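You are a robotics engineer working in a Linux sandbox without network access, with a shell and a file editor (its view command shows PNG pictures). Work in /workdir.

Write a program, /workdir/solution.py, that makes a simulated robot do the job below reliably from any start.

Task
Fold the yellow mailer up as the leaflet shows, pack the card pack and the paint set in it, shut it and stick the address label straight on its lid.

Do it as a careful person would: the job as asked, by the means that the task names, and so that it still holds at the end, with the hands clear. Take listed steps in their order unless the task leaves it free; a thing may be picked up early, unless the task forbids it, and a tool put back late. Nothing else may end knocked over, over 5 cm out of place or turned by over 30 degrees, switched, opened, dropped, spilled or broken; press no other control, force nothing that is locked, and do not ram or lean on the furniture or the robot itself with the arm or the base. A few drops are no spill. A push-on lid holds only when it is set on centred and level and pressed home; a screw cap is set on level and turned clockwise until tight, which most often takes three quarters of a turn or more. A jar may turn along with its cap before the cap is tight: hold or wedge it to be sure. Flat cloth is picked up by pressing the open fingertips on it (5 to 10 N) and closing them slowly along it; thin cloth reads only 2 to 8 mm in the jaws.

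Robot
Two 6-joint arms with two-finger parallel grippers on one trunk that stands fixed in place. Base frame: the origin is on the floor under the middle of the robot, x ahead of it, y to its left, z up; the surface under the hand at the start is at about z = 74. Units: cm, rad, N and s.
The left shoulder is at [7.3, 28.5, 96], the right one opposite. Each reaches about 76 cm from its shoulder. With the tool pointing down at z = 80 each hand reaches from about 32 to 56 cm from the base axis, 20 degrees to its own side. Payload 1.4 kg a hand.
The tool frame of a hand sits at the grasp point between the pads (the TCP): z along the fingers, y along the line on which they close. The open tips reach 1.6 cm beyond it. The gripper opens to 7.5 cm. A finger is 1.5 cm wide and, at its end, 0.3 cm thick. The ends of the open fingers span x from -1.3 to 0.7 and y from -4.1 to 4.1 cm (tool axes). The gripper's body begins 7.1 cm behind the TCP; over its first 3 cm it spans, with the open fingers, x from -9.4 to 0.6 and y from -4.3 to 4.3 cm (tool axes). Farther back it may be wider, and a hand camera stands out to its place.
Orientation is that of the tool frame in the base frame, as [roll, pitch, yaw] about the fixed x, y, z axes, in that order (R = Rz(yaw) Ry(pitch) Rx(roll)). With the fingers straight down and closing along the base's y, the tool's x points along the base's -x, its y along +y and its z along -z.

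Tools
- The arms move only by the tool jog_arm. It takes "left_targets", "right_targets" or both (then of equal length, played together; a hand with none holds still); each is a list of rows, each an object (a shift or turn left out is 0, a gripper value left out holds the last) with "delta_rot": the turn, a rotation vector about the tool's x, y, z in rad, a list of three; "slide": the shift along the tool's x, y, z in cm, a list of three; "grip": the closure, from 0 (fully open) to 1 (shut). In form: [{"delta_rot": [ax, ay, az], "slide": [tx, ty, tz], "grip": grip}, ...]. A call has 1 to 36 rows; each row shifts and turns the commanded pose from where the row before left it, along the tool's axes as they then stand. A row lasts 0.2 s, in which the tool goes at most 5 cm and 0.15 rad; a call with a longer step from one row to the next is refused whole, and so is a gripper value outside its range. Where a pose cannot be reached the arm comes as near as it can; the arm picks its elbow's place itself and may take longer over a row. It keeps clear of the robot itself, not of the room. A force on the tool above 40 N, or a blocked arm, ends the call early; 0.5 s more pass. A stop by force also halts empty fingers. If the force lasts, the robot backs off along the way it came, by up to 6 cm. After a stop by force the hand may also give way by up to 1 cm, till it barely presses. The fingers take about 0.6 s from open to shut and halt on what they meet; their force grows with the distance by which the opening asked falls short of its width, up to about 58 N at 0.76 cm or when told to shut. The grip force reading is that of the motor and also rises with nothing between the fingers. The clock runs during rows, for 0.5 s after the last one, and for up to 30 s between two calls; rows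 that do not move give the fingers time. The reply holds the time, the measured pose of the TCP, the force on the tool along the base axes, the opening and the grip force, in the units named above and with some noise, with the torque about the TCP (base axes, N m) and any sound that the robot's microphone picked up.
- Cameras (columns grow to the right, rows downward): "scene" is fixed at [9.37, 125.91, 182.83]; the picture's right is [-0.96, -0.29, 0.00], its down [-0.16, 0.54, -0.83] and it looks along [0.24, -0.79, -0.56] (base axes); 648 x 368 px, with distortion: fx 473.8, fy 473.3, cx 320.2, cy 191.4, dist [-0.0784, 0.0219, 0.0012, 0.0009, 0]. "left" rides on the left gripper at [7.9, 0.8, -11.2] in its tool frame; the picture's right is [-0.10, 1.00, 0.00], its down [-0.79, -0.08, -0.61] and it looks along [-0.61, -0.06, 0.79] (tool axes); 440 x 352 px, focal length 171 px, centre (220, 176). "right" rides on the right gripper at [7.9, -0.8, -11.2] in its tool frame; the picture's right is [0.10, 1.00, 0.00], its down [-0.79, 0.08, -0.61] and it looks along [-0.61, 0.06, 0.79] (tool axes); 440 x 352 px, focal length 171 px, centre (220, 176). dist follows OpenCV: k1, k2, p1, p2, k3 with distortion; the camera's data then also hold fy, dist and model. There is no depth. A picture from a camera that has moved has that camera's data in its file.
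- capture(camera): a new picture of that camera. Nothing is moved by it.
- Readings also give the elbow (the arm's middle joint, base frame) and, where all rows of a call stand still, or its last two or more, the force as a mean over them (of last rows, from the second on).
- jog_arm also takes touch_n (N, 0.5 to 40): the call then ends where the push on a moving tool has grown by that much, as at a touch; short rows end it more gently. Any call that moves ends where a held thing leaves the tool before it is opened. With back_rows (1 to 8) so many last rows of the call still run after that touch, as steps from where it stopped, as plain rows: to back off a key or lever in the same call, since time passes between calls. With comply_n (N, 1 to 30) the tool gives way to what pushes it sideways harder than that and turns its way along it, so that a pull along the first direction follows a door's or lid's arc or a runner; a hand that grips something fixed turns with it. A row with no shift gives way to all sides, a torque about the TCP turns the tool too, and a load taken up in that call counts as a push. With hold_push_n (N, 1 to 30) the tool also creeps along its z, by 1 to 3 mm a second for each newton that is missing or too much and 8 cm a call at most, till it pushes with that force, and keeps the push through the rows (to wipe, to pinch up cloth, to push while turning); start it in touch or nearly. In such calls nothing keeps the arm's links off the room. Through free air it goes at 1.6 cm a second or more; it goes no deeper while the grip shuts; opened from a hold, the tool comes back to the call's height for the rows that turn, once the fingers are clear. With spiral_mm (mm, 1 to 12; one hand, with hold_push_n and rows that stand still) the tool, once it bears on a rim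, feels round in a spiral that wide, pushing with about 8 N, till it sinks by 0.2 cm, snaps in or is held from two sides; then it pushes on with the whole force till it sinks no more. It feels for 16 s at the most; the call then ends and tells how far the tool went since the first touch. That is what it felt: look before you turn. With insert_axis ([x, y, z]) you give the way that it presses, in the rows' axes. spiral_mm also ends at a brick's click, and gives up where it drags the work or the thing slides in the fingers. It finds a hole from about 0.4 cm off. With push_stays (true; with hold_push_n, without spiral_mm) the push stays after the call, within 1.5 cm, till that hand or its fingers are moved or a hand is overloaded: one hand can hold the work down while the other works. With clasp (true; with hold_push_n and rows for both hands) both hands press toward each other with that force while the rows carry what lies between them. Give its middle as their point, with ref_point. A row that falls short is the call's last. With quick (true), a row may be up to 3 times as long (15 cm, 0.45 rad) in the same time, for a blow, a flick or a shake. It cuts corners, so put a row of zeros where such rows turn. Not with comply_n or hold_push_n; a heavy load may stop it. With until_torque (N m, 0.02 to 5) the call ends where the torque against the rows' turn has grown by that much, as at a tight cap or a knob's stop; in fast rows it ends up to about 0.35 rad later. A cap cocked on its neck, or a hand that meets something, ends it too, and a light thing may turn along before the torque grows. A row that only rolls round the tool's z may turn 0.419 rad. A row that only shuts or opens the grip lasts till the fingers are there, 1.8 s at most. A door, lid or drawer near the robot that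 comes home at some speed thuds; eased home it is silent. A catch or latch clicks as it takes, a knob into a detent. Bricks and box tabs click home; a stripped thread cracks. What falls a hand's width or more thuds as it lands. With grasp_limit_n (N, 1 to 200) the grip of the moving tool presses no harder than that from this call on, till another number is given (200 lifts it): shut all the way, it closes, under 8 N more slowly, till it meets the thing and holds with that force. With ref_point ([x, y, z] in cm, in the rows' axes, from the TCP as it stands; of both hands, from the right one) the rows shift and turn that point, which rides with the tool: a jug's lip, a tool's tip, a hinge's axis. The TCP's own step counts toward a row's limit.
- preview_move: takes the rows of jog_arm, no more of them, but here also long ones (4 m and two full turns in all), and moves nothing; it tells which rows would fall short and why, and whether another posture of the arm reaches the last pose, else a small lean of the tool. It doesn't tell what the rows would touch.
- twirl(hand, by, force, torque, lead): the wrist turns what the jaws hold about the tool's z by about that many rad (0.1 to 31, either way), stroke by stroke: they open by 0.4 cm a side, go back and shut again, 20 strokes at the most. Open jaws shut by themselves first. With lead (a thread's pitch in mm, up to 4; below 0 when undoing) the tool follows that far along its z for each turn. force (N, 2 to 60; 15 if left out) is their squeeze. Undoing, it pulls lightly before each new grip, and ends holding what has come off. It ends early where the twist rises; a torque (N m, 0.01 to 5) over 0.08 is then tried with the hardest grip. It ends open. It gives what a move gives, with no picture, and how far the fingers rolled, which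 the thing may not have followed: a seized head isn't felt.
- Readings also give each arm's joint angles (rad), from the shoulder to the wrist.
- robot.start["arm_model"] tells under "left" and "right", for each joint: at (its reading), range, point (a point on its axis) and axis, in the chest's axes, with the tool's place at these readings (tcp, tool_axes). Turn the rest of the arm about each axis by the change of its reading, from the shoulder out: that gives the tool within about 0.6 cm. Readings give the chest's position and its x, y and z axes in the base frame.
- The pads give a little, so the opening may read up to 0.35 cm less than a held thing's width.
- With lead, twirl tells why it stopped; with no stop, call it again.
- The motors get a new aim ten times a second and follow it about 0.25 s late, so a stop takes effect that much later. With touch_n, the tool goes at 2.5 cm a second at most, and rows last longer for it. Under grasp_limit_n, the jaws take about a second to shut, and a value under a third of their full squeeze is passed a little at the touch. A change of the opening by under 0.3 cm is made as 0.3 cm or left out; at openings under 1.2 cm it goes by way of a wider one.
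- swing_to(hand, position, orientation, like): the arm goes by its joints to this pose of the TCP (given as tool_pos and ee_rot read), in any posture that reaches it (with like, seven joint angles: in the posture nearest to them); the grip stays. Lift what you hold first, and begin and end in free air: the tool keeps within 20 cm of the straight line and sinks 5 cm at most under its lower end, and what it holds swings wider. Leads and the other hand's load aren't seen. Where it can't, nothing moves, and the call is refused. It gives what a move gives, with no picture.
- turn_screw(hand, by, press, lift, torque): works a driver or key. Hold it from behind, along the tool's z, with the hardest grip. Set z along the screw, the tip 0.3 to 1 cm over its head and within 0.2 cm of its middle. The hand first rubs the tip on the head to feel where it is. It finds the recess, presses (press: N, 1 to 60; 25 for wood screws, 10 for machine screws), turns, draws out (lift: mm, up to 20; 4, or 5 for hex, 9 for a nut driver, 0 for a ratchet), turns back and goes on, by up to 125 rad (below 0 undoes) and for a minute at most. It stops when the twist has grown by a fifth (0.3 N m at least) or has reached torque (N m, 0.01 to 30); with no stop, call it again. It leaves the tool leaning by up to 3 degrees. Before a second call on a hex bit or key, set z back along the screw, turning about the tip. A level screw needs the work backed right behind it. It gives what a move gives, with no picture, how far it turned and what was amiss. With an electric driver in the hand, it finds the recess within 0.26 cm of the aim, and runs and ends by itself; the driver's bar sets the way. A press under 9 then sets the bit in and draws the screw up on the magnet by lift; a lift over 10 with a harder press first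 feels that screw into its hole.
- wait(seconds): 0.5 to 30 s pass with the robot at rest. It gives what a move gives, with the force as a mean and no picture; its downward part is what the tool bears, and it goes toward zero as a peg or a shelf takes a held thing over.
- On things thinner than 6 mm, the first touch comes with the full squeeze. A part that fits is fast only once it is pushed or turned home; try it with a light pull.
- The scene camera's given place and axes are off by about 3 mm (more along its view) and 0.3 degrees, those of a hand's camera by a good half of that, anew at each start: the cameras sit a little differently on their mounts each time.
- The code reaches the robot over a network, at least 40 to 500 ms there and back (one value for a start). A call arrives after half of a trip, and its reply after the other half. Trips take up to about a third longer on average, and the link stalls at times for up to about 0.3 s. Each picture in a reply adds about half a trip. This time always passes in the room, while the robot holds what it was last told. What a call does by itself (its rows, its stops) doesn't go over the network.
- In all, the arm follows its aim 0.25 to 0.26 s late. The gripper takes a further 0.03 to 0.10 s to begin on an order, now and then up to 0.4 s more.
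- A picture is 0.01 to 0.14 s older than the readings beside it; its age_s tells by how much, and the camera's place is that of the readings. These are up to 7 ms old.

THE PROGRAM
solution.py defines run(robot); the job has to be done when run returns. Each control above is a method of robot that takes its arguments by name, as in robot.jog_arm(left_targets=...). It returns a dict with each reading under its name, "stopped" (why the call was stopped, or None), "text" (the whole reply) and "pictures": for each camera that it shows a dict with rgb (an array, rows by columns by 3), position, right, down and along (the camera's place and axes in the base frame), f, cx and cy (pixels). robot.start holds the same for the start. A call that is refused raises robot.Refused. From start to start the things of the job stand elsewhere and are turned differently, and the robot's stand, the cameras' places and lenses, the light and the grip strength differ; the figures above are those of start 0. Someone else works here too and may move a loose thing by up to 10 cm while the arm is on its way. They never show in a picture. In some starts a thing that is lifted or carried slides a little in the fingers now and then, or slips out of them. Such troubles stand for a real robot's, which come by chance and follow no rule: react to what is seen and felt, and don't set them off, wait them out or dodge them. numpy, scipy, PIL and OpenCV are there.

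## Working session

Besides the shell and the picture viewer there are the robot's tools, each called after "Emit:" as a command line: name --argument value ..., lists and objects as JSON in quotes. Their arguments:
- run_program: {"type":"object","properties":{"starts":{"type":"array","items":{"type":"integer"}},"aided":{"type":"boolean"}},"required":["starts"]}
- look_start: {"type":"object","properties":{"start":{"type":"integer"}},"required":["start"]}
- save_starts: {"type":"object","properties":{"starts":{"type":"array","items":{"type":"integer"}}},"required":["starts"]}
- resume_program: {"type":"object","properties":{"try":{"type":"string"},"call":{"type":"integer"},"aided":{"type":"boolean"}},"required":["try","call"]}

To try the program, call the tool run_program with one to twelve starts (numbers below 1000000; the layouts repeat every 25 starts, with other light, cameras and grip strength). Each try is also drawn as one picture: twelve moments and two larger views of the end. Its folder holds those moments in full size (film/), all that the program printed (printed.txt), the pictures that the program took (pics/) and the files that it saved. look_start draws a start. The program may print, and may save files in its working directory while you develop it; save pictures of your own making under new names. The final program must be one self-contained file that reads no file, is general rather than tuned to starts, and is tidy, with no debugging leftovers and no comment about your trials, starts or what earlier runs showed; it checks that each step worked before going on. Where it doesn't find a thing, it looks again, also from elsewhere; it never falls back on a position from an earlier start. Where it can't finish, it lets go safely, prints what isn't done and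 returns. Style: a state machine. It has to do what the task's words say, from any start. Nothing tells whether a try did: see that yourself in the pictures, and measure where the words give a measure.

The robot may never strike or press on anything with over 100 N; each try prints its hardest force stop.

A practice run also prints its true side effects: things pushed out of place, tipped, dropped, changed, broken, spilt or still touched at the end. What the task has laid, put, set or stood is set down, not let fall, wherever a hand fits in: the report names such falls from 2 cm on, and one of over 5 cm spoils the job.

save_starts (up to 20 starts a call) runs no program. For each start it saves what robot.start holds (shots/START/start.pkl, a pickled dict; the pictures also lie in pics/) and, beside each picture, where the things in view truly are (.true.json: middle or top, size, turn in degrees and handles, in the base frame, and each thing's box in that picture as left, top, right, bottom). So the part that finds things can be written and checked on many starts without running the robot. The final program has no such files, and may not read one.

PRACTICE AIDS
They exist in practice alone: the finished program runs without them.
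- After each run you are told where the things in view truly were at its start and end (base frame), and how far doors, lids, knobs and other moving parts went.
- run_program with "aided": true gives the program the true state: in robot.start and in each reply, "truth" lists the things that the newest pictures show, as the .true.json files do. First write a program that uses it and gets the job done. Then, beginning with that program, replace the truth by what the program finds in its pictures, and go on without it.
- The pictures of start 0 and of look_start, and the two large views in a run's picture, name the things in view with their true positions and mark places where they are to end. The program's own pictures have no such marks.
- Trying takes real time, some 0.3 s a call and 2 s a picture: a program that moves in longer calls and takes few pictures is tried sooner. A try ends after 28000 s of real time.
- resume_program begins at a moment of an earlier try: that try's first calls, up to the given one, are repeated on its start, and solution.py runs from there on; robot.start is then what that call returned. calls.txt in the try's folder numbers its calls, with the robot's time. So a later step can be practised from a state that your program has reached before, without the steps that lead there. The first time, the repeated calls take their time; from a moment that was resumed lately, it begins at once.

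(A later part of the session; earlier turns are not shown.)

View /workdir/v/a.png

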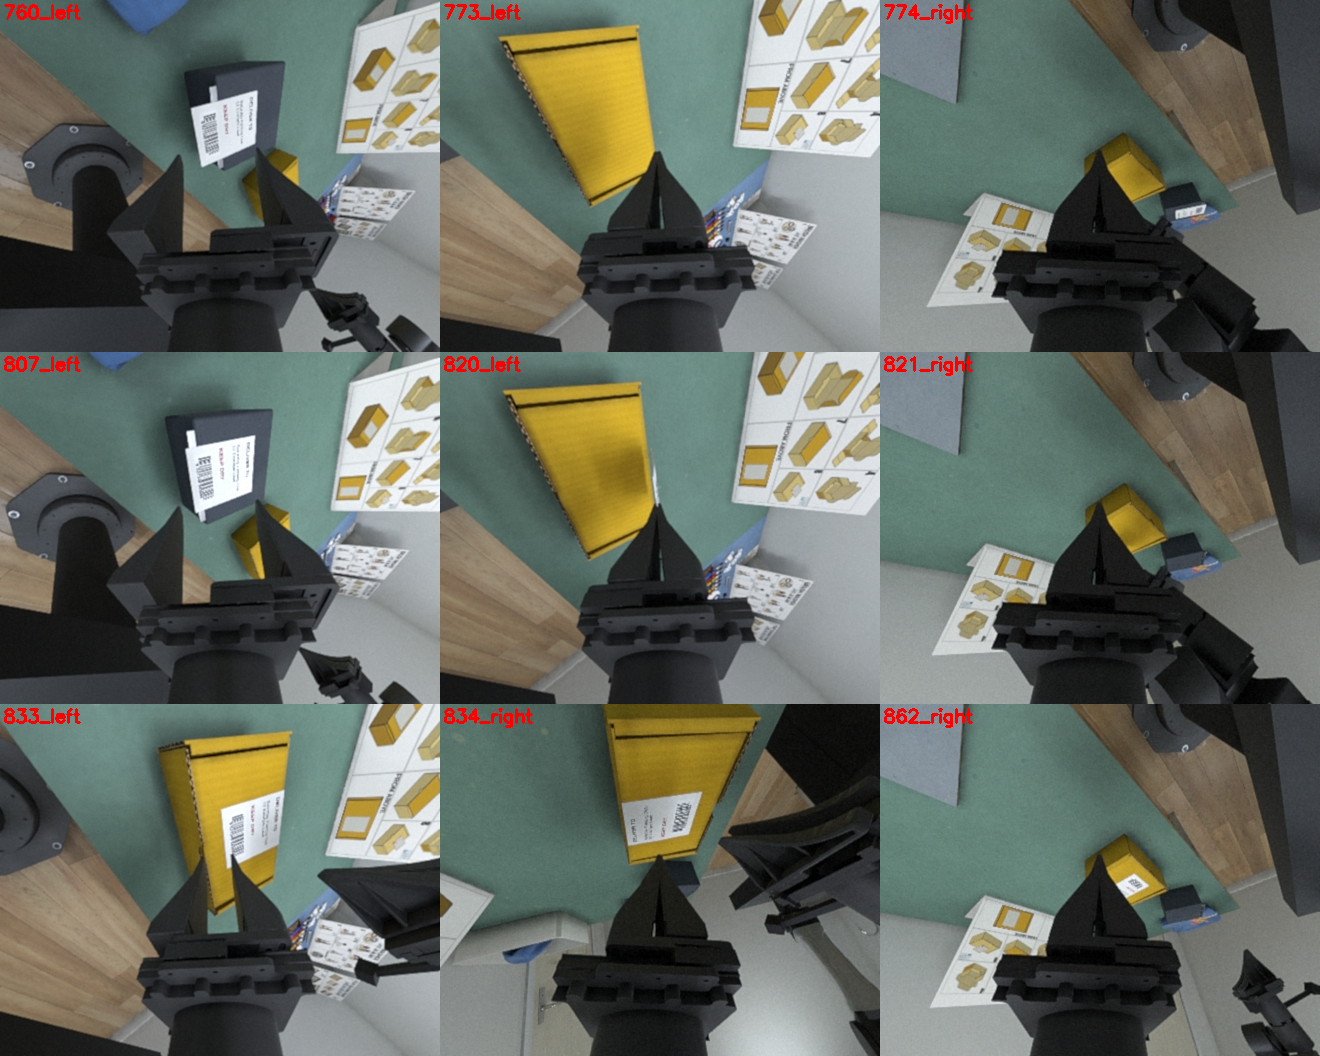

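```bash
cd /workdir; grep -n "CK\|Could not" runs/079_start129/out.txt | cut -c1-150 | sed -n 10,48p
```

```text
197:== CK 236 stand the front wall up t=399 Ri=59 Rbe=62 fr=58 Li=68 Lbe=66
217:== CK 257 fold the first ears in t=428 Ri=59 Lfe=-10 Rbe=62 fr=79 Rfe=-10 Li=68 Lbe=66
232:== CK 273 raise the first side wall t=453 Ri=59 Lfe=-10 Rbe=87 fr=70 Rfe=85 Li=68 Lbe=66
247:== CK 288 raise the back wall t=475 Ri=26 Rr=-2 Lfe=-10 Ro=50 Rbe=87 fr=67 Rfe=85 Li=68 Lbe=66
302:== CK 348 roll the first side wall over t=565 Ri=26 Lfe=-10 Ro=49 Rbe=88 fr=79 Rfe=85 Li=68 ba=92 Lbe=62
326:Could not roll the first side wall over: stopped in row 2 (right hand): the held thing left the tool; the commanded pose is now the measured one.
338:== CK 383 make room to fold the first side t=615 Ri=74 Rr=22 Lfe=-10 Ro=50 Rbe=87 fr=79 Rfe=85 Li=68 ba=42 Lbe=67
364:== CK 410 roll the first side wall over t=664 Ri=74 Rr=22 Lfe=-10 Ro=50 Rbe=88 fr=79 Rfe=85 Li=68 ba=92 Lbe=72
384:Could not roll the first side wall over: stopped in row 4 (right hand): the held thing left the tool; the commanded pose is now the measured one.
394:== CK 439 make room to fold the first side t=709 Ri=74 Rr=24 Lfe=-10 Ro=49 Rbe=86 fr=79 Rfe=84 Li=68 ba=45 Lbe=67
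437:== CK 483 roll the first side wall over t=780 Ri=73 Rr=24 Lfe=-10 Ro=48 Rbe=88 fr=79 Rfe=85 Li=67 ba=92 Lbe=62
442:Could not roll the first side wall over: the mailer has moved.
452:== CK 497 make room to fold the first side t=806 Ri=73 Rr=24 Lfe=-10 Ro=48 Rbe=87 fr=79 Rfe=84 Li=67 ba=47 Lbe=67
495:== CK 541 roll the first side wall over t=875 Ri=73 Rr=24 Lfe=-10 Ro=47 Rbe=88 fr=79 Rfe=85 Li=67 ba=92 Lbe=68
552:Could not roll the first side wall over: stopped in row 1 (right hand): the held thing left the tool; the commanded pose is now the measured one.
562:== CK 615 make room to fold the first side t=966 Ri=66 Rr=40 Lfe=-10 Ro=50 Rbe=87 fr=79 Rfe=84 Li=67 ba=48 Lbe=67
603:== CK 657 roll the first side wall over t=1029 Ri=66 Rr=40 Lfe=-10 Ro=49 Rbe=88 fr=79 Rfe=85 Li=67 ba=92 Lbe=72
657:== CK 717 make room to fold the second side t=1097 Ri=98 Rr=82 Lfe=-10 Ro=90 Rbe=90 fr=79 Rfe=90 Li=67 ba=88 Lbe=67
659:== CK 717 fold the second ears in t=1097 Ri=98 Rr=82 Lfe=-10 Ro=90 Rbe=90 fr=79 Rfe=90 Li=67 ba=88 Lbe=67
685:== CK 745 raise the second side wall t=1153 Ri=97 Rr=83 Lfe=89 Ro=90 Rbe=90 fr=90 Rfe=90 Li=67 ba=88 Lbe=94
710:== CK 768 roll the second side wall over t=1188 Ri=95 Rr=85 Lfe=89 Ro=90 Rbe=90 Lo=45 fr=90 Lr=-2 Rfe=90 Li=18 ba=88 Lbe=93
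745:== CK 803 make room to pack t=1229 Ri=95 Rr=84 Lfe=90 Ro=90 Rbe=90 Lo=90 fr=90 Lr=80 Rfe=90 Li=100 ba=89 Lbe=90
747:== CK 803 pack the card pack t=1229 Ri=95 Rr=84 Lfe=90 Ro=90 Rbe=90 Lo=90 fr=90 Lr=80 Rfe=90 Li=100 ba=89 Lbe=90
768:== CK 824 pack the paint set t=1257 Ri=95 Rr=84 Lfe=90 Ro=90 Rbe=90 Lo=90 fr=90 Lr=80 Rfe=90 Li=100 ba=89 Lbe=90
790:== CK 846 make room to finish t=1281 Ri=95 Rr=84 Lfe=90 Ro=90 Rbe=90 Lo=90 fr=90 Lr=80 Rfe=90 Li=100 ba=89 Lbe=90
807:== CK 862 fold the right wing t=1314 Ri=95 Rr=84 Lfe=90 Ro=90 Rbe=90 Lo=90 fr=90 Lr=80 Rfe=90 Li=100 ba=90 Lbe=90
825:== CK 879 fold the left wing t=1351 Ri=96 Rr=84 Lfe=90 Ro=90 Rbe=90 Lo=90 fr=90 Lr=80 Rfe=90 Li=100 Rw=95 ba=89 Lbe=90
844:== CK 897 fold the tuck flap t=1385 Ri=96 Rr=84 Lfe=90 Ro=90 Rbe=90 Lo=90 fr=90 Lr=79 Rfe=90 Li=100 Rw=91 ba=89 Lbe=90 Lw=94
858:== CK 912 shut the lid t=1410 Ri=96 Rr=84 Lfe=90 Ro=90 Rbe=90 Lo=90 fr=90 Lr=79 Rfe=90 Li=100 Rw=91 ba=91 Lbe=90 Lw=94 tu=54
884:== CK 939 stick the label on t=1451 Ri=96 Rr=84 Lfe=90 Ro=90 Rbe=90 Lo=90 fr=89 Lr=79 Rfe=90 Li=100 Rw=91 ba=91 Lbe=90 li=91 Lw=94 tu=88
912:== CK 967 press the label down t=1499 Ri=96 Rr=84 Lfe=90 Ro=90 Rbe=90 Lo=90 fr=89 Lr=79 Rfe=90 Li=100 Rw=91 ba=91 Lbe=90 li=91 Lw=94 tu=88
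```

```bash
cd /workdir; grep -n -B6 "passed its limit" runs/079_start122/out.txt runs/079_start128/out.txt | cut -c14-230
```

```text
t122/out.txt-68-#90 211s r [4.5 -8.9 5.5] m[0.03 -0.09 -0.19] 0.4° F [-0 4 -2] o7.50 fr=21 
t122/out.txt-69- LOOK #92 211s cpu0.2 fit 0.55 off -0.06 -0.08 0.1° | fr=21 | ERR  
t122/out.txt-70- > pinch a flap right ((-4.5, 0, -1), 2.4, 55.6, (fr=110)) cost 1.7 k0 j3:2.0 trunk/body:3.9
t122/out.txt-71-#93 216s r [4.5 -12.8 6.5] m[-0.02 0.06 0.21] 0.5° F [0 2 -1] o4.80 
t122/out.txt-72- LOOK #95 216s cpu0.2 fit 0.34 off 0.01 -0.09 -0.2° | fr=21 | ERR  
t122/out.txt-73-#96 219s r [4.5 -9.8 1.6] m[0.04 -0.07 -0.05] 0.5° F [0 -1 3] o4.50 
t122/out.txt:74:#97 222s r [4.6 -9.7 1.2] m[0.11 -0.2 0.3 ] 0.8° F [-1 -1 3] o3.27 stopped in row 6 (right hand): the force on the tool passed its limit at 40
t122/out.txt:75:Could not crease the front wall: stopped in row 6 (right hand): the force on the tool passed its limit at 40 N (the readings are from after the stop); the commanded pose is now the measured one.

t128/out.txt-119-#136 236s l [-6.9 -8.5 0.9] m[0.11 0.28 0.02] 0.4° F [-1 -0 2] o7.50 
t128/out.txt-120-#137 236s l [-6.8 -8.8 0.9] m[0.23 0.06 0 ] 0.3° F [-0 2 -0] o7.50 
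t128/out.txt-121-#138 237s l [-7.3 -9 0.7] m[-0.25 -0.14 -0.15] 0.5° F [1 0 -0] o7.50 
t128/out.txt-122-#139 238s l [-7.1 -8.9 0.7] m[-0.14 -0.1 -0.15] 0.5° F [1 -0 -2] o7.50 
t128/out.txt-123-#140 240s l [-7.3 -9 0.6] m[-0.25 -0.16 0.56] 2.1° F [1 7 24] o7.44 lag6.7/0.18 
t128/out.txt-124-#141 242s l [-7 -9.4 0.6] m[-0.01 -0.88 0.55] 3.1° F [-1 1 23] o5.81 lag6.4/0.18 
t128/out.txt:125:#144 246s l [-7 -9.6 1.1] m[0 -3 -0.99] 40.0° F [0 -0 1] o4.78 stopped in row 5 (left hand): the force on the tool passed its limit at 40 
```

```bash
cd /workdir; cat src/b_arm.py
```

```text
# ---------------------------------------------------------------- moving

class Trouble(Exception):
    """A step could not be done as planned; the job looks again and retries."""


class NoRoom(Trouble):
    """The arms cannot do a step with the mailer where it is."""


# A true tool pose, the jaws' opening, and the force and moment to exert there.
Target = namedtuple('Target', 'pose opening push', defaults=(None, np.zeros(6)))
OUT_OF_REACH = 'a pose was out of reach'
USUAL_ERRORS = np.r_[np.zeros(18), 0, 0.001, -0.0005, 0.009, 0.013, 0.006]


def pressing(M, opening, force, side=0.0):
    """Target that exerts a force with the fingertips, `side` cm off the middle."""
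    lever = M[:3, :3] @ vec(0, side, TIP) / 100
    return Target(M, opening, np.r_[force, np.cross(lever, force)])


class Hand:
    """One arm: its readings, its calibration and what it was last told."""

    def __init__(self, side, reply):
        self.side, self.name = side, 'left' if side > 0 else 'right'
        self.errors = USUAL_ERRORS.copy()
        self.parking = pose(aim(vec(0.15, -0.25 * side, -1), vec(-1, 0.8 * side, 0)), (31, 30 * side, 95))
        self.busy = None
        self.casts = []
        self.cargo = np.zeros((0, 4))
        self.update(reply)
        self.rebase()
        self.mount = inv(self.read) @ camera_of(reply['pictures'][self.name])

    def update(self, reply):
        R = Rotation.from_euler('xyz', reply[self.name + '_ee_rot']).as_matrix()
        self.read = pose(R, reply[self.name + '_tool_pos'])
        self.q = inverse(self.side, self.read)[0]
        self.opening = reply[self.name + '_opening']

    def rebase(self):
        """Take the measured pose as the commanded one, as the robot does after a stop."""
        self.commanded, self.commanded_q, self.wanted_q = self.read, self.q, self.q
        self.lead, self.trim, self.checks = np.zeros(6), np.zeros(6), 0
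        self.target = Target(self.pose, 0 if len(self.cargo) else self.opening)

    def check(self):
        """In free air the readings show what is commanded, which a stop leaves a little uncertain."""
        shown = chain(self.side, self.q + self.lead)[0]
        self.checks = 1 + self.checks * np.all(np.less(distance(self.commanded, shown), (1, 0.04)))
        self.commanded = blend(self.commanded, shown, max(1 / self.checks, 0.15))
        self.commanded_q = inverse(self.side, self.commanded)[0]

    @property
    def load(self):
        """Joint torques beyond friction."""
        lag = self.commanded_q - self.q
        return (lag - np.clip(lag, -FRICTION, FRICTION)) * STIFFNESS

    @property
    def pose(self):
        return true_pose(self.side, self.q, self.errors, self.load)

    def tip(self, side=0):
        return apply(self.pose, (0, side * self.opening / 2, TIP))

    def joints_for(self, M):
        """The joint readings at which the tool truly has this pose."""
        read = M
        for _ in range(3):
            q, _ = inverse(self.side, read)
            read = chain(self.side, q)[0] @ inv(true_pose(self.side, q, self.errors)) @ M
        return inverse(self.side, read)[0]

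    def room(self, M):
        """How far poses are from the arm's limits, in a measure like centimetres."""
        q, slack = inverse(self.side, M)
        q = q - self.errors[:6]
        return np.minimum(20 * np.minimum(q - LIMITS[:, 0], LIMITS[:, 1] - q).min(-1), 2 * slack) - 1.2

    def balls(self, M=None):
        return arm_balls(self.side, self.target.pose if M is None else M, self.target.opening)

    def command(self, target):
        """Pose to command for a target: ahead of it by the friction and the load."""
        q = self.joints_for(target.pose)
        self.lead = np.clip(self.lead + 3 * (q - self.wanted_q), -FRICTION, FRICTION)
        self.wanted_q, self.target = q, target
        load = torques(self.side, q, target.push[:3], target.pose[:3, 3], target.push[3:])
        q = q + self.lead + self.trim + load * (1 / STIFFNESS + self.errors[18:24])
        self.commanded_q = np.clip(q, LIMITS[:, 0] + 0.01, LIMITS[:, 1] - 0.01)
        return chain(self.side, self.commanded_q)[0]

    def line(self, targets, speed, spin):
        """Targets at even steps along straight lines."""
        steps, last = [], self.target
        for goal in targets:
            goal = goal if isinstance(goal, Target) else Target(goal)
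            if goal.opening is None:
                goal = goal._replace(opening=last.opening)
            shift, angle = distance(last.pose, goal.pose)
            count = int(np.ceil(max(shift / speed, angle / spin, abs(goal.opening - last.opening) / 1.5,
                                    np.abs(goal.push - last.push).max() / (3.5 if goal.push[2] < last.push[2] else 6), 0.5)))
            for t in np.arange(1, count + 1) / count:
                steps.append(Target(blend(last.pose, goal.pose, t), last.opening * (1 - t) + goal.opening * t,
                                    last.push * (1 - t) + goal.push * t))
            last = goal
        return steps


def block(M, size):
    """An obstacle: a box that stands on the pose M."""
    return inv(M @ pose(None, (0, 0, size[2] / 2))), vec(*size) / 2


def outside(obstacle, points):
    """Distance of points from an obstacle."""
    into, half = obstacle
    beyond = np.abs(apply(into, points)) - half
    return np.linalg.norm(np.maximum(beyond, 0), axis=-1) + np.minimum(beyond.max(-1), 0)


FIXTURES = {'table': block(flat_pose(60, 0, 0, TABLE - 10), (120, 240, 10)),
            'trunk': block(flat_pose(0, 0, 0, 60), (34.5, 87, 26.5)),
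            'leaflet': block(flat_pose(78, 0, 0), (22, 200, 30)),
            'unseen': block(flat_pose(45, 0, 0), (60, 240, 9))}


class Arms:
    """Both arms, with a map of what they must keep clear of."""

    def __init__(self, robot):
        self.robot = robot
        self.hands = {side: Hand(side, robot.start) for side in (1, -1)}
        self.obstacles = dict(FIXTURES)
        self.mailer = Mailer(np.eye(4))
        self.clicks = 0
        self.random = np.random.default_rng(0)

    def other(self, hand):
        return self.hands[-hand.side]

    def expect(self, condition, complaint):
        if not condition:
            raise Trouble(complaint)

    def take(self, reply, moving):
        """Note a reply. A stop cancels what both arms were told; a hand that only held something down presses anew."""
        for hand in self.hands.values():
            hand.update(reply)
        self.clicks += str(reply.get('heard')).count('click')
        if reply['stopped'] or 'pose is now the measured' in reply['text']:
            resting = {hand: hand.target for hand in self.hands.values() if hand not in moving}
            for hand in self.hands.values():
                hand.rebase()
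            for hand, target in resting.items():
                hand.target = hand.target._replace(opening=target.opening)
                if target.push.any():
                    self.play({hand: hand.line([target], 2, 0.1)})
        return reply

    def wait(self, seconds):
        self.take(self.robot.wait(seconds=seconds), [hand for hand in self.hands.values() if hand.target.push[2] < -20])

    def play(self, paths, **options):
        """Run targets, one a row. Gives what went wrong, if anything; a push may aim beyond the arm's reach."""
        rows, short = {hand: [] for hand in paths}, False
        pressed = any(target.push.any() for hand, path in paths.items() for target in [hand.target, *path])
        for i in range(max(map(len, paths.values()))):
            goals = {hand: hand.command(path[min(i, len(path) - 1)]) for hand, path in paths.items()}
            gaps = np.array([distance(hand.commanded, M) for hand, M in goals.items()])
            count = int(np.ceil(max((gaps / (4.8, 0.145)).max(), 0.5)))
            for hand, M in goals.items():
                begin = hand.commanded
                for t in np.arange(1, count + 1) / count:
                    step = inv(hand.commanded) @ blend(begin, M, t)
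                    hand.commanded = hand.commanded @ step
                    rows[hand].append({'slide': step[:3, 3].tolist(), 'delta_rot': rotvec(step[:3, :3]).tolist(),
                                       'grip': float(np.clip(1 - hand.target.opening / OPEN, 0, 1))})
                hand.commanded = M
        for i in range(0, max(map(len, rows.values())), 36):
            batch = {hand.name + '_targets': mine[i:i + 36] for hand, mine in rows.items()}
            reply = self.take(self.robot.jog_arm(**batch, **options), paths)
            if reply['stopped']:
                return reply['stopped']
            short = short or 'short by' in reply['text']
        if short:
            for hand in paths:
                hand.checks = 0
                if not pressed:
                    hand.rebase()
        return OUT_OF_REACH if short and not pressed else None

    def move(self, hand, *targets, speed=2.0, spin=0.1, loose=False, **options):
        """Straight lines through targets. A stop is trouble, but a `loose` hand may lose its hold or fall short."""
        steps = hand.line(targets, speed, spin)
        for _ in range(4):
            stop = self.play({hand: steps}, **options)
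            if not stop or loose and stop == OUT_OF_REACH:
                return
            if 'left the tool' not in stop or hand.name in stop and not loose:
                break
            nearest = np.argmin([distance(hand.pose, step.pose) @ vec(1, 15) for step in steps])
            steps = hand.line(steps[min(nearest + 1, len(steps) - 1):], speed, spin)
        raise Trouble(stop)

    def jaws(self, hand, opening, **options):
        """Work the fingers and leave the arm as it is told."""
        rows = [{'grip': float(1 - opening / OPEN)}] * 2
        self.take(self.robot.jog_arm(**{hand.name + '_targets': rows}, **options), [hand])
        hand.target = hand.target._replace(opening=opening)

    def settle(self, hand, tolerance=0.12):
        """In free air, take out what is left between the tool and its target."""
        for _ in range(3):
            shift, angle = distance(hand.pose, hand.target.pose)
            if shift < tolerance and angle < 0.012:
                return
            miss = hand.wanted_q - hand.q
            lead = np.where(np.abs(miss) > 0.0015, np.sign(miss) * FRICTION, hand.lead)
            hand.trim = np.clip(hand.trim + 0.8 * miss * (lead * hand.lead > 0), -0.02, 0.02)
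            hand.lead = lead
            self.move(hand, hand.target)

    # -- clearance and routes

    def clearance(self, hand, poses, opening, frames, touching=(), partner=None):
        """For each pose, the least gap of an arm from itself, the room, the mailer's panels and the other arm.

        The fingers may meet whatever `touching` names; the table stands for flat panels, too."""
        balls = arm_balls(hand.side, poses, opening)
        centres = np.concatenate([balls, apply(poses, hand.cargo[:, :3])], 1)
        radii = np.r_[RADII, hand.cargo[:, 3]]
        gaps = panel_gaps(frames, centres) - radii
        met = np.array([name in touching for name in NAMES]) | ('table' in touching) & (frames[..., 2, 2] > 0.995)
        gaps[..., :FINGERS] += 99 * met[..., None]
        gaps = [gaps.min((1, 2)), own_gap(balls)]
        for name, obstacle in self.obstacles.items():
            gaps.append((outside(obstacle, centres) - radii)[:, FINGERS * (name in touching):].min(1))
        if partner is not None:
            apart = cdist(centres.reshape(-1, 3), partner.reshape(-1, 3)) - np.resize(RADII, partner.size // 3)
            gaps.append((apart.min(1).reshape(len(poses), -1) - radii).min(1) - 1)
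        return np.min(gaps, axis=0)

    def route(self, hand, goal, opening):
        """A path of poses to the goal that is straight in the joints between a few waypoints."""
        begin, side = hand.target.pose, hand.side
        gaps = partial(self.clearance, hand, opening=max(opening, hand.target.opening),
                       frames=self.mailer.frames, partner=self.other(hand).balls())
        ends = np.array([begin, goal])
        tight = gaps(ends)

        def leg(a, b):
            count = int(np.ceil(max(np.abs((b - a) * (50, 50, 40, 32, 28, 22)).sum() / 4.5, 1)))
            poses = chain(side, np.linspace(a, b, count + 1)[1:])[0]
            need = (tight - 0.3 + 0.15 * cdist(poses[:, :3, 3], ends[:, :3, 3])).min(1)
            return list(poses) if np.all(gaps(poses) >= np.minimum(need, 2.0)) else None

        draw, rest, joints = self.random.uniform, vec(0.1, 0.1, 1.4, 1.2, 1.57, 0), inverse(side, ends)[0]
        low, high = np.minimum(EASY[:, 0], joints.min(0)), np.maximum(EASY[:, 1], joints.max(0))
        for attempt in range(500):
            lifts = np.maximum(draw(-0.3, 1, 3), 0) * min(attempt / (1 + len(hand.cargo)), 15)
            stops = [inverse(side, shifted(M, lift * Z))[0] for M, lift in zip(ends, lifts)]
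            middle = stops[0] + (stops[1] - stops[0]) * draw(0.2, 0.8)
            if attempt % 3 == 1:
                stops.insert(1, inverse(side, shifted(chain(side, middle)[0], (draw(-16, 2), draw(-6, 6), lifts[2])))[0])
            elif attempt % 3 == 2 and attempt > 12 * (1 + len(hand.cargo)):
                stops.insert(1, middle + (rest - middle) * draw(0, 1.2, 6))
            stops = [joints[0], *np.clip(stops, low, high), joints[1]]
            path = []
            for a, b in zip(stops, stops[1:]):
                poses = leg(a, b)
                if poses is None:
                    break
                path += poses
            else:
                return path
        raise NoRoom('no free way for the %s hand' % hand.name)

    def travel(self, hand, goal, opening=None):
        """Go through free air to a pose."""
        opening = hand.target.opening if opening is None else opening
        path, kept = self.route(hand, goal, opening), [hand.target.pose]
        for M, after in zip(path, path[1:]):
            shift, angle = distance(kept[-1], after)
            if shift > 4.3 or angle > 0.125:
                kept.append(M)
        hand.trim = np.zeros(6)
        half = max(len(kept) // 2, 3)
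        self.move(hand, *kept[1:half], *(Target(M, opening) for M in kept[half:] + [goal]), speed=4.5, spin=0.135)
        if not len(hand.cargo):
            hand.check()

    def park(self, hand):
        """If the other hand is in the way and holds nothing down, that one goes first."""
        other = self.other(hand)
        if distance(hand.target.pose, hand.parking)[0] > 1:
            try:
                self.travel(hand, hand.parking, 0)
            except NoRoom:
                self.expect(not other.busy, 'the %s hand is hemmed in' % hand.name)
                self.travel(other, other.parking, 0)
                self.travel(hand, hand.parking, 0)

    def leeway(self, hand, poses, opening, mailer):
        """How far poses are from the arm's limits and from all that is not between or under the fingers."""
        touching = [*NAMES, *self.obstacles.keys() - {'trunk'}]
        gaps = self.clearance(hand, poses, opening, mailer.frames, touching, self.other(hand).balls())
        return np.minimum(hand.room(poses), gaps)

    def withdraw(self, hand, M):
        """Draw the fingers back along themselves, and upward where the arm cannot go that far."""
        backs, merits = (7, 5, 3.2, 1.5), (0.3, 0.2, 0.1, -0.9)
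        ways = np.array([(back_off(M, min(by, 3)), shifted(back_off(M, by), (7 - by) * Z)) for by in backs])
        rooms = self.leeway(hand, ways.reshape(-1, 4, 4), hand.target.opening, self.mailer).reshape(-1, 2).min(1)
        self.move(hand, *ways[np.argmax(np.minimum(rooms, 0) + merits)], loose=True)
```

```bash
cd /workdir; sed -n '302,336p;364,392p' runs/079_start129/out.txt | cut -c1-200
```

```text
== CK 348 roll the first side wall over t=565 Ri=26 Lfe=-10 Ro=49 Rbe=88 fr=79 Rfe=85 Li=68 ba=92 Lbe=62
#349 566s l [-10.3 3 3 ] m[-0.05 -0.21 -0.38] 2.6° F [-1 -1 5] o0.23 lag5.1/0.19 Lbe=63 ba=84 |box -0.2 -0.1 -0.1 4° t0 
 > roll a side wall right (35, 50) cost 0.7 k7 Rw/finger12:2.3 table/cam:4.4
#350 569s r [20 -2.3 9.5] m[0.1 0.1 -0.09] 0.4° F [0 2 1] o2.51 Ro=48 |box -0.2 -0.1 -0.1 4° t0 
 LOOK #352 569s cpu1.2 fit 0.23 off -0.22 0.17 -0.5° | ba=84 Rfe=85 Ro=48 Ri=26 Lfe=-10 Lbe=63 Li=68 | ERR Ri 31>34(26) 
#353 572s r [17 0.7 6.7] m[-0.16 0.16 0.01] 0.3° F [-0 -2 1] o2.51 
#354 573s r [17.3 0.8 6.7] m[0.1 0.32 0.04] 0.8° F [-0 0 -2] o2.51 
#355 574s r [17.1 0.4 6.5] m[-0.06 -0.13 -0.15] 0.3° F [0 1 -2] o2.51 
#356 574s r [17.1 0.3 6.5] m[-0.09 -0.2 -0.13] 0.5° F [-0 -0 -2] o2.51 
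#357 576s r [14.7 0.4 7.2] m[-0.07 -0.08 0.1 ] 0.4° F [2 1 -2] o4.22 Ri=36 Rr=0 Ro=58 
#358 576s r [12.2 0.7 6.7] m[0.07 0.19 0.47] 0.7° F [1 -0 1] o4.48 Rr=3 Ri=51 Ro=72 
#359 577s r [10.7 0.7 6.6] m[0.13 0.2 0.43] 1.2° F [1 1 3] o4.22 Ri=61 Ro=80 
#360 578s r [9.1 0.2 5.9] m[-0.08 -0.28 0.14] 0.5° F [1 1 3] o4.22 Rr=8 Ro=90 Ri=77 Rfe=90 Rbe=90 
#361 579s r [8.7 0.2 5.4] m[0.25 -0.29 -0.05] 0.6° F [-0 0 2] o4.52 Rr=9 Ri=90 
#362 581s r [8 0.4 5 ] m[0.24 -0.11 0.03] 0.3° F [1 1 0] o4.86 Ri=95 
#363 582s r [8.1 0.5 4.5] m[0.23 -0.28 -0.12] 0.5° F [2 2 1] o3.72 Ri=114 
#364 584s r [8.2 0.6 4.1] m[0.1 -0.38 -0.12] 0.6° F [1 2 -0] o3.04 Ri=129 
#366 586s l [-9.6 3.5 2.9] m[-0.03 -0.22 -0.39] 2.6° F [-2 1 6] o0.23 lag5.0/0.19 Ri=127 Rr=18 
#366 586s r [8.3 0.8 4 ] m[0.09 -0.47 -0.01] 0.6° F [1 -1 0] o2.66 stopped in row 2 (right hand): the held thing left the tool; the commanded 
#367 587s r [8.3 1 4 ] m[0.09 -0.26 -0.03] 0.6° F [3 -4 4] o2.66 
#368 588s r [8.4 1.2 3.9] m[0.04 -0.28 0.08] 0.6° F [3 -5 6] o2.36 Rr=25 |box 0.3 0.1 -0.1 2° t0 
#369 590s r [9 1.3 3.8] m[0.09 -0.23 0.19] 1.2° F [3 0 8] o0.99 lag4.1/0.11 Rr=50 |box 0.3 0.1 -0.1 2° t0 
#370 591s r [9 1.3 3.8] m[-0.08 0.06 0.04] 0.3° F [-0 -0 0] o1.71 Ri=123 Lbe=61 Rr=40 |box 0.4 0.1 -0.1 2° t0 
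#371 592s l [-9.9 3.7 3.2] m[0.41 0.71 -0.03] 5.8° F [0 -0 -0] o0.19 |box 0.3 0.3 0.1 2° t1 stopped in row 2 (right hand): the held thing left the tool; the commanded 
Could not roll the first side wall over: stopped in row 2 (right hand): the held thing left the tool; the commanded pose is now the measured one.
#372 595s r [8.9 1.5 3.9] m[-0.02 0.04 0.04] 0.2° F [-0 0 0] o7.49 Ri=102 Ro=86 Rr=30 |box 0.5 0.3 0.0 3° t1 
#373 596s r [9 -3.8 8.4] m[-0.06 -0.13 -0.17] 0.5° F [-1 3 -2] o7.49 Lbe=63 Ri=74 Rfe=85 Rr=22 Ro=51 Rbe=87 |box 0.4 -0.1 0.0 1° t1 
#374 598s l [-9.7 3.1 2.8] m[0.05 -0.46 -0.26] 1.5° F [-1 -0 0] o3.00 Lbe=67 ba=42 |box 0.7 -0.5 -0.1 2° t0 
#375 599s l [-11.6 -0 8.3] m[-0.07 -0.4 -0.2 ] 1.7° F [2 2 -2] o3.00 |box 0.7 -0.5 -0.1 2° t0 
#376 602s r [27.8 -13.7 19.2] m[0.29 0 -0.22] 0.8° F [-1 0 -1] o0.00 |box 0.7 -0.5 -0.1 2° t0 
#377 604s l [-29.9 1.3 19.3] m[-0.15 -0.14 -0.13] 1.6° F [-0 -0 -1] o0.00 |box 0.7 -0.5 -0.1 2° t0 
 LOOK #379 604s cpu1.9 fit 0.39 off -0.17 -0.12 0.5° | Rfe=85 Rr=22 Ri=74 Lfe=-10 Lbe=67 Li=68 | ERR Ri 62>59(74) Rr 40>40(22) ?Rfe11 ?Rbe9 
#380 609s r [7.2 -12 12.6] m[-0.23 0.21 0.46] 0.2° F [-1 2 0] o0.00 
 LOOK #381 609s cpu2.9 fit 0.44 off -0.15 -0.11 0.5° | fr=79 ba=42 Rfe=85 Rbe=87 Ro=50 Rr=22 Ri=74 Lfe=-10 Lbe=67 Li=68 | ERR Ri 62>59(74) Rr 40>40(22) Rfe 79>75(85) ?Rfe10 ?Rbe11 
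#382 615s r [12.4 8.6 12.9] m[-0.17 -0.07 0.39] 0.6° F [-0 1 -1] o0.00 
== CK 410 roll the first side wall over t=664 Ri=74 Rr=22 Lfe=-10 Ro=50 Rbe=88 fr=79 Rfe=85 Li=68 ba=92 Lbe=72
#411 664s l [-10 2.7 2.8] m[-0.17 -0.3 -0.52] 2.0° F [0 1 5] o0.19 lag4.3/0.16 ba=85 |box -0.3 -0.3 -0.1 4° t0 
 > roll a side wall right (35, 50) cost 1.5 k7 li/finger12:1.3 table/cam:4.4
#412 668s r [16.9 -2.4 8.9] m[0.03 -0.06 0.08] 0.3° F [1 0 1] o5.21 |box -0.3 -0.3 -0.1 4° t0 
 LOOK #414 668s cpu1.2 fit 0.23 off -0.15 0.06 0.4° | ba=85 Rfe=85 Ro=49 Rr=22 Ri=74 Lfe=-10 Lbe=73 Li=68 | ERR Ri 58>58(74) Rr 40>40(22) ba 88>76(85) 
#415 670s r [13.8 0.4 6.4] m[-0.02 -0.06 0.23] 0.3° F [-0 -2 2] o5.21 
#416 671s r [13.8 0.5 6.1] m[0.04 0.03 -0.03] 0.4° F [1 -1 0] o5.21 
#417 673s r [12.5 0.4 5.9] m[-0.13 -0.14 -0.34] 0.6° F [1 1 -0] o4.79 
#418 674s r [11.7 0.8 6.4] m[0.12 0.34 0.1 ] 0.8° F [-0 3 -1] o4.41 
#419 675s r [10.4 0.6 6.1] m[0.04 0.1 -0.07] 0.5° F [1 1 -1] o4.41 Ri=78 Ro=62 
#420 676s r [9.3 0.6 5.9] m[0.09 0.08 0.14] 0.3° F [2 -1 2] o4.41 Ri=74 Ro=75 
#421 677s r [8.5 0.5 5.4] m[0.07 -0.02 -0.04] 0.2° F [2 1 0] o4.41 Ri=80 Ro=84 Rfe=88 Rbe=89 
#422 678s r [7.9 0.5 4.9] m[0.19 -0.02 -0.05] 0.2° F [2 0 -1] o4.71 Ro=89 Ri=83 
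#423 679s r [7.9 0.4 4.4] m[0.06 -0.31 -0.13] 0.5° F [2 -1 1] o3.88 Lbe=73 Rr=29 Ri=95 Rfe=91 
#424 680s r [8.1 0.7 4.1] m[-0 -0.3 -0.11] 0.5° F [1 0 0] o3.12 Rr=32 Ri=108 
#425 681s r [8.3 1 4 ] m[0.03 -0.22 -0.04] 0.4° F [1 0 -0] o2.58 Ri=115 Rr=34 
#426 682s r [8.5 1.5 4 ] m[0.09 -0.03 0.16] 0.6° F [1 -2 1] o2.17 Lbe=72 Ri=117 Rr=37 Rfe=90 |box 0.2 0.3 -0.1 2° t0 
#427 684s r [9 1.5 3.8] m[0.03 -0.03 0.23] 1.0° F [3 -3 11] o0.87 lag4.4/0.12 Ri=124 Rr=54 |box 0.2 0.3 -0.1 2° t0 
#428 686s r [8.8 1.6 3.9] m[-0.15 0.12 0.11] 0.3° F [-0 -1 -0] o1.79 Ri=122 Rr=41 |box 0.3 0.3 -0.1 2° t0 
#429 687s l [-9.8 3.2 3.1] m[0.09 0.33 -0.12] 7.7° F [-0 0 -0] o0.19 Lbe=69 |box 0.2 0.0 0.1 4° t0 stopped in row 4 (right hand): the held thing left the tool; the commanded 
Could not roll the first side wall over: stopped in row 4 (right hand): the held thing left the tool; the commanded pose is now the measured one.
#430 689s r [8.7 1.7 4.1] m[-0.08 0.14 0.09] 0.4° F [-0 1 -1] o7.49 Ri=99 Rr=32 Ro=86 |box 0.3 -0.0 0.0 5° t0 
#431 691s r [8.8 -3.7 8.8] m[0.04 -0.09 0.03] 0.3° F [-0 2 -0] o7.49 Ri=74 Rfe=85 Rr=25 Ro=51 |box 0.2 -0.2 0.0 4° t0 
#432 692s l [-9.6 2.8 2.9] m[0.17 -0.34 -0.12] 1.2° F [1 1 0] o2.96 Lbe=74 Rbe=86 ba=46 |box -4.6 -6.5 -0.1 -36° t0 
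#433 694s l [-10.5 0.6 8.7] m[0.05 -0.47 -0.39] 1.4° F [1 2 -2] o2.96 Lbe=67 Ro=49 |box -4.6 -6.6 -0.1 -35° t0 
#434 697s l [-29.8 5.7 19 ] m[-0.04 -0.2 -0.46] 1.2° F [0 -0 -1] o0.00 |box -4.6 -6.6 -0.1 -35° t0 
#435 700s r [25.4 -15.5 19.5] m[-0.05 -0.04 0.02] 0.3° F [-2 -1 -2] o0.00 |box -4.6 -6.6 -0.1 -35° t0 
 LOOK #437 700s cpu5.8 fit -0.19 0.45 off -0.04 0.15 -0.2° | Rbe=86 Rr=24 Ri=74 Lfe=-10 Lbe=67 Li=68 | ERR Ri 62>59(74) Rr 40>40(24) Lbe 70>77(67) ?Rfe13 
#438 709s l [9.3 6.2 13.2] m[0.29 0.26 0.54] 0.3° F [-4 -4 -1] o0.00 
```

```bash
cd /workdir; sed -n '1,330p' src/d_fold.py
```

```text
# ---------------------------------------------------------------- working flaps

# A way to do something: the hand, its (pose, opening, mailer) at key moments, its settings, its cost.
Way = namedtuple('Way', 'hand keys settings cost')
WIDTH = {name: ((outline - crease[:2]) @ away[:2]).max() for name, (_, crease, away, outline) in PANELS.items()}
INSET, ROOT, GAPE, FLIPPED = 1.0, 1.5, 4.6, 21
ROLLS = range(-90, 91, 30)
ALONG = {'front': (-4.5, 4.5, -7, 7), 'back ear': (0, 1, -1), 'inner': (0, 2, -2)}    # where to take hold of a flap
SIDE_PARTS = ('outer', 'rim', 'inner', 'front ear', 'back ear')
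SPRUNG_BACK = (52, 40, 62)    # outer wall, rim and inner wall after a roll, unless the tabs hold them
HEEL, LOOSE = vec(0.6, 0, -7.2), 1.3    # the heel in the tool's frame; an opening that does not squeeze a side wall
WALL_HOLDS = [(3.4, 48), (2, 48), (0.8, 48), (2, 42), (0.2, 42), (3.4, 55), (1.6, 55)]    # place along the wall, slant
# Tries at the tabs: the heel's force, its place along and across the wall, and where the back wall is led meanwhile.
SEATINGS = [(26, 3.4, 0.3, 91), (29, 3.4, -0.4, 91), (31, 4.3, 0.3, 88),
            (31, 3.4, -0.8, 94), (32, 4.3, -0.4, 90), (32, 2.6, 0, 97)]
LENGTH = {name: np.ptp(outline @ away[1::-1]) for name, (_, _, away, outline) in PANELS.items()}
YIELD = 0.0135    # N m that bend one centimetre of a crease for good


def span(begin, end, step):
    return np.linspace(begin, end, int(abs(end - begin) / step) + 2)


def graded(stages, step):
    """Rows of numbers, with more rows at even steps between them."""
    return [a * (1 - t) + b * t for a, b in zip(stages, stages[1:]) for t in np.arange(0, 1, step)] + [stages[-1]]


def unfold(mailer, story):
    """The states that a list of changes (flap angles, or 'place') leads through."""
    for change in story:
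        mailer = mailer.but(change)
        yield mailer


def between(a, b, t):
    return Mailer(blend(a.place, b.place, t), {name: a.angles[name] * (1 - t) + b.angles[name] * t for name in NAMES})


def milestones(mailer, story):
    """The states of a story from its start on, with one more between every two."""
    states = [mailer, *unfold(mailer, story)]
    return states + [between(a, b, 0.5) for a, b in zip(states, states[1:])]


def outward(flap):
    """The direction off a flap's outer face, but level where that would lead down."""
    return unit(np.maximum(-flap[:3, 2], (-1, -1, 0)))


def bearing(M, opening, force):
    """Target that bears down with the heel of the hand."""
    return Target(M, opening, np.r_[-force * Z, np.cross(M[:3, :3] @ HEEL / 100, -force * Z)])


def hover(M, height=5.5):
    """A pose drawn back a little along the fingers, and raised."""
    return shifted(back_off(M, 3), height * Z)


def grasp(name, stance, depth):
    """Tool pose in a flap's frame with so much of the flap between the fingers."""
    along, slant, facing = stance
    R = turn(X, -90) @ turn(Y, slant) @ aim(-Z, facing * X)
    return tip_at(R, (along, max(WIDTH[name] - depth, ROOT) + 0.6 * abs(sind(slant)), 0))


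class Folder(Looker):
    """The ways of getting hold of a flap and bending it."""

    rests = None    # where the creases would spring back to while a flap is held
    setbacks = 0    # how often the present state has failed; it makes a choice less strict and less fixed

    def choose(self, ways, touching, what, partner=None):
        """The way with the most room for its cost; room beyond 2 cm counts for little.

        The other arm is taken to be parked, unless it is busy or its way is given as `partner`."""
        def score(room, cost):
            return np.minimum(np.minimum(room, 1.6 + 0.2 * room), 2.8) - cost - 2 * (room < 0)

        best, best_score, least = None, -np.inf, -0.25 * self.setbacks
        for hand in dict.fromkeys(way.hand for way in ways):
            mine = [way for way in ways if way.hand is hand]
            other = self.other(hand)
            balls = other.balls(None if other.busy else other.parking) if partner is None else partner
            poses = np.array([[key[0] for key in way.keys] for way in mine])
            costs = np.array([way.cost for way in mine]) + self.random.uniform(0, 0.3 * self.setbacks, len(mine))
            rooms = hand.room(poses).min(1)
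            order = np.argsort(-score(rooms, costs), kind='stable')
            for i in range(0, len(order), 12):
                some = [k for k in order[i:i + 12] if rooms[k] > least and score(rooms[k], costs[k]) > best_score]
                if not some:
                    continue
                keys = [key for k in some for key in mine[k].keys]
                gaps = self.clearance(hand, poses[some].reshape(-1, 4, 4), np.array([key[1] for key in keys]),
                                      np.array([key[2].frames for key in keys]), touching, balls)
                for k, room in zip(some, np.minimum(rooms[some], gaps.reshape(len(some), -1).min(1))):
                    if room > least and score(room, costs[k]) > best_score:
                        best, best_score = mine[k], score(room, costs[k])
        if best is None:
            raise NoRoom('no room to ' + what)
        return best._replace(cost=2.8 - best_score)

    def arrive(self, way):
        """Bring a hand to the first pose of a way and look at the mailer from there."""
        other = self.other(way.hand)
        self.expect(not self.astray, 'something has been moved')
        if not other.busy:
            self.park(other)
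        self.travel(way.hand, *way.keys[0][:2])
        before = self.mailer.place
        self.look()
        shift, angle = distance(before, self.mailer.place)
        self.expect(shift < 2 and angle < 0.12, 'the mailer has moved')
        self.expect(not self.astray, 'something has been moved')
        self.bent.update(name for name in NAMES if np.ptp([key[2].angles[name] for key in way.keys]) > 3)

    # -- raising a flap from the table

    def astride(self, name, stance, inset, lean, opening):
        """Jaws astride a crease, one fingertip on the card `inset` inside it, leaning inward about that tip."""
        along, slant, facing = stance
        frame = self.mailer.flap(name, 0)
        R = frame[:3, :3] @ turn(X, lean) @ turn(Y, slant) @ aim(-Z, facing * X)
        return tip_at(R, apply(frame, (along, -inset, CARD / 2 + 0.4 * abs(sind(slant)))), facing * opening / 2)

    def pinning(self, name, stance, inset, lean, opening, force=18):
        return pressing(self.astride(name, stance, inset, lean, opening), opening, -force * Z, stance[2] * opening / 2)

    def plan_flip(self, name):
        ways = []
        for lean in (48, 42, 36, 30):
            raised = self.mailer.but({name: lean})
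            for stance in product(ALONG[kind(name)], (0, 12, -12, 25, -25), (1, -1)):
                at = partial(self.astride, name, stance, INSET, opening=OPEN)
                keys = [(shifted(at(0), 5 * Z), OPEN, self.mailer), (at(0), OPEN, self.mailer), (at(lean), OPEN, raised)]
                toward_ear = kind(name) == 'inner' and stance[0] * name[1] < 0
                askew = (abs(stance[1]) - 12) * LENGTH[name] / 180 if stance[1] else 0.4
                cost = askew + (48 - lean) / 12 + 1.5 * toward_ear
                ways += [Way(hand, keys, (stance, lean), cost) for hand in self.hands.values()]
        return self.choose(ways, ['table', name], 'flip a flap')

    def flip(self, name, way, dip):
        """Pin the card with one finger, catch the flap's edge with the other and tip the hand over.

        The hand begins `dip` degrees the other way, so that the outer finger bears on the table."""
        hand, (stance, lean) = way.hand, way.settings
        rest = self.mailer.angles[name]
        inset = INSET if rest > 8 else min(INSET, (OPEN - WIDTH[name]) / 2 + 0.1)
        at = partial(self.pinning, name, stance, inset)
        reach = WIDTH[name] * cosd(rest) + inset
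        asked = reach - 2.4
        self.move(hand, Target(shifted(at(-3, OPEN).pose, 0.7 * Z), OPEN))
        self.settle(hand)
        self.move(hand, at(-3, OPEN, force=0), at(-dip, OPEN), speed=0.7)
        self.play({hand: [at(-dip, reach)._replace(opening=asked)]}, grasp_limit_n=13)
        self.clench(hand)
        caught = hand.opening
        self.play({hand: [at(a, max(caught - a / 35, asked))._replace(opening=asked) for a in span(-1, lean, 3.5)]})
        hand.target = hand.target._replace(opening=hand.opening)
        self.move(hand, at(lean - 12, OPEN, force=4), Target(shifted(at(5, OPEN).pose, 5 * Z)), spin=0.14)
        self.mailer = self.mailer.but({name: max(rest + 8, FLIPPED)})

    def clench(self, hand):
        """Wait until closing jaws stand still."""
        for _ in range(4):
            before = hand.opening
            self.wait(0.5)
            if abs(hand.opening - before) < 0.06:
                return

    # -- pinching a flap that stands off the table

    def around(self, name, stance, depth, angle):
        """Half-open jaws, set for a flap at `angle`, round its edge as it stands.

        Gives the pose clear of the edge, the pose with the outer finger on it, and how deep it is in the jaws."""
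        flap = self.mailer.flap(name, angle)
        edge = apply(self.mailer.flap(name), (0, WIDTH[name], -CARD / 2))
        depth = min(depth, (edge[2] - TABLE - 0.35 - 0.6 * abs(sind(stance[1]))) / max(flap[2, 1], 0.1))
        M = shifted(flap @ grasp(name, stance, depth), edge - apply(flap, (0, WIDTH[name], -GAPE / 2)))
        gap = GAPE / 2 - min((angle - self.mailer.angles[name]) / 30, 1.1)
        return shifted(M, gap * outward(flap)), M, depth

    def plan_pinch(self, name, hands, alongs, stories, depth=2.4, slants=(0, 12, -12, 25, -25), bends=(0, 18, 35, 47, 57)):
        """A stance in which to pinch a flap, and then to lead it through one of the stories."""
        ways = []
        for bend in (0,) if name in self.locked else bends:
            angle = self.mailer.angles[name] + bend
            plots = [milestones(self.mailer.but({name: angle}), story) for story in stories]
            for stance in product(alongs, slants, (1, -1)):
                M, _, deep = self.around(name, stance, depth, angle)
                hold = grasp(name, stance, deep)
                for rank, states in enumerate(plots):
                    keys = [(back_off(M, deep + 3.5), GAPE, self.mailer), (M, GAPE, self.mailer)]
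                    keys += [(state.flap(name) @ hold, CARD, state) for state in states]
                    cost = abs(stance[1]) / 60 + (bend / 50) ** 2 + 0.4 * rank
                    ways += [Way(hand, keys, (stance, depth, angle, stories[rank]), cost) for hand in hands]
        return self.choose(ways, ['table', name], 'pinch a flap')

    def pinch(self, name, way):
        hand, (stance, depth, angle, _) = way.hand, way.settings
        self.arrive(way)
        clear, M, depth = self.around(name, stance, depth, angle)
        self.move(hand, back_off(clear, depth + 2), clear)
        self.settle(hand, 0.2)
        flap, bend = self.mailer.flap(name, angle), max(angle - self.mailer.angles[name], 0)
        near = depth * np.tan(np.radians(bend)) + 0.6
        closed = shifted(M, (near - GAPE) / 2 * flap[:3, 2])
        self.move(hand, M, Target(closed, near), speed=0.6)
        self.move(hand, Target(shifted(closed, bend / 80 * outward(flap)), 0), grasp_limit_n=12)
        self.rests = dict(self.mailer.angles)
        self.mailer = self.mailer.but({name: angle})
        self.grip(hand, name, grasp(name, stance, depth))

    # -- leading a pinched flap

    def grip(self, hand, name, hold):
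        M = self.mailer.flap(name) @ hold
        self.move(hand, Target(M, 0), speed=0.7, grasp_limit_n=45)
        self.clench(hand)
        self.expect(0.12 < hand.opening < 0.8, 'the flap is not between the fingers')
        hand.busy = name, hold

    def bending(self, mailer, name, point, press):
        """Force and moment at a point of a flap that keep its creases bent.

        With `press`, the flap also has to hold the mailer down with that force."""
        screws, moments = [], []
        while name != 'base':
            angle, frame = mailer.angles[name], mailer.flap(name)
            give = 7 + 0.42 * abs(angle)
            self.rests[name] = np.clip(self.rests[name], angle - give, angle + give)
            if name[0] != 'rim':
                screws.append(np.r_[np.cross(frame[:3, 0], point - frame[:3, 3]) / 100, frame[:3, 0]])
                moments.append(YIELD * LENGTH[name] * (angle - self.rests[name]) / give)
            name = PANELS[name][0]
        down = vec(0, 0, -press, 0, 0, 0)
        scale = vec(0.3, 0.3, 0, 0.04, 0.04, 0.04) if press else np.repeat((1, 0.04), 3)
        return down + scale * np.linalg.lstsq(np.array(screws) * scale, moments - np.array(screws) @ down, rcond=0.05)[0]

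    def lead(self, hand, story, press=0):
        """Take the pinched flap through a story."""
        name, hold = hand.busy
        targets = []
        for state in unfold(self.mailer, story):
            shift, angle = distance(self.mailer.flap(name) @ hold, state.flap(name) @ hold)
            for t in span(0, 1, 1 / (max(angle / 0.07, shift / 1.2) + 0.1))[1:]:
                now = between(self.mailer, state, t)
                M = now.flap(name) @ hold
                targets.append(Target(M, 0, self.bending(now, name, M[:3, 3], press)))
            self.mailer = state
        self.move(hand, *targets)

    def relax(self, hand, names, press=0):
        """Ease the creases back to where they will rest, as far as the arm has room."""
        (held, hold), rested = hand.busy, self.mailer.but({name: self.rests[name] for name in names})
        for share in (1, 0.75, 0.5, 0.25, 0):
            state = between(self.mailer, rested, share)
            if self.leeway(hand, (state.flap(held) @ hold)[None], CARD, state) > 0.3:
                break
        self.lead(hand, [state.angles], press)
        self.mailer = rested

    def let_go(self, hand):
        M, hand.busy = hand.target.pose, None
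        self.move(hand, Target(M, 0), Target(M, 3), Target(M, 3))
        self.withdraw(hand, M)

    # -- dragging the mailer

    def crowding(self, places, margin):
        """How badly the mailer would lack a margin from what stands round it, at each of some places."""
        allowance = {'table': 99, 'trunk': 6, 'leaflet': margin - 0.7, 'feeder': -0.2 * margin}
        room = np.min([outside(obstacle, GRID + (TABLE + 0.5) * Z) + allowance.get(name, 0)
                       for name, obstacle in self.obstacles.items()], 0)
        frames, marks = inv(self.mailer.place) @ self.mailer.frames, np.flatnonzero(ON_CREASE < 0)[::4]
        corners = np.unique(apply(frames, CORNERS).reshape(-1, 3), axis=0)
        outline = np.r_[apply(frames[OWNER[marks]], MARK[marks, None])[:, 0], corners]
        cells = np.moveaxis(apply(places, outline)[..., :2] - GRID[0, 0, :2], -1, 0)
        lack = np.maximum(margin - map_coordinates(room, cells, order=1, mode='nearest', prefilter=False), 0) ** 2
        sides = [lack[..., outline[:, 0] * side > 0].max(-1) for side in (1, -1)]
        return sum(sides) + 3 * np.maximum(self.table_edge + 5.5 + 4 * min(margin, 0) - places[..., 0, 3], 0) ** 2

    def work_places(self):
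        """Places for the mailer that differ from one another, the most promising first."""
        options = np.array(list(product(np.arange(34, 47), np.arange(-14, 15), np.arange(-120, -59, 5))), float)
        places = flat_pose(*options.T)
        costs = np.sum(((options - (39.5, 0, -90)) / (1.5, 5, 9)) ** 2, 1)
        costs += 0.4 * self.crowding(places, 3.5) + 9 * self.crowding(places, 0.5)
        for _ in range(16):
            best = costs.argmin()
            yield places[best]
            costs[np.all(np.abs(options - options[best]) < (1.5, 2.5, 7), 1)] = np.inf

    def slide_path(self, goal):
        """Places through which the mailer can slide to a goal."""
        origin, steps = vec(*goal[:2, 3], yaw_of(goal)) - (14, 24, 180), vec(2, 2, 10)
        cells = np.moveaxis(np.indices((17, 25, 37)), 0, -1)
        places = flat_pose(*np.moveaxis(origin + steps * cells, -1, 0))
        tolls = np.array([self.crowding(layer, 1.5) for layer in places])
        moves = np.linalg.norm(np.moveaxis(np.indices((3, 3, 3)) - 1, 0, -1), axis=-1)
        to_go = np.where(np.all(cells == (7, 12, 18), -1), 0, 1e6)
        for _ in range(45):
            to_go = np.minimum(to_go, grey_erosion(to_go, structure=-moves, mode='nearest') + tolls)
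        here = vec(*self.mailer.place[:2, 3], origin[2] + (yaw_of(self.mailer.place) - origin[2]) % 360)
        cell, path = np.clip(np.round((here - origin) / steps), 0, cells[-1, -1, -1]).astype(int), []
        while to_go[tuple(cell)] > 0:
            costs = np.pad(to_go, 1, constant_values=1e7)[tuple(slice(i, i + 3) for i in cell)] + moves + 1e7 * (moves == 0)
            cell = cell + np.unravel_index(costs.argmin(), moves.shape) - 1
            path.append(places[tuple(cell)])
        return path[::-2][::-1] or [goal]

    def plan_drag(self, name, path):
        """A pinch on a flap that takes the mailer along as much of a path as it can."""
        counts = sorted({int(np.ceil(len(path) * share)) for share in (1, 0.7, 0.45, 0.2)}, reverse=True)
        stories = [[{'place': M} for M in path[:n] + path[n - 1:n] * (len(path) - n)] for n in counts]
        way = self.plan_pinch(name, self.hands.values(), ALONG[kind(name)][:2], stories)
        return way._replace(cost=way.cost + 2 * np.mean([step['place'] is not M for step, M in zip(way.settings[-1], path)]))

    def imagine(self, mailer, plan, *arguments):
        """The way that a planning method would give with the mailer in another state, or None."""
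        real, self.mailer = self.mailer, mailer
        try:
            return plan(*arguments)
        except NoRoom:
            return None
        finally:
```

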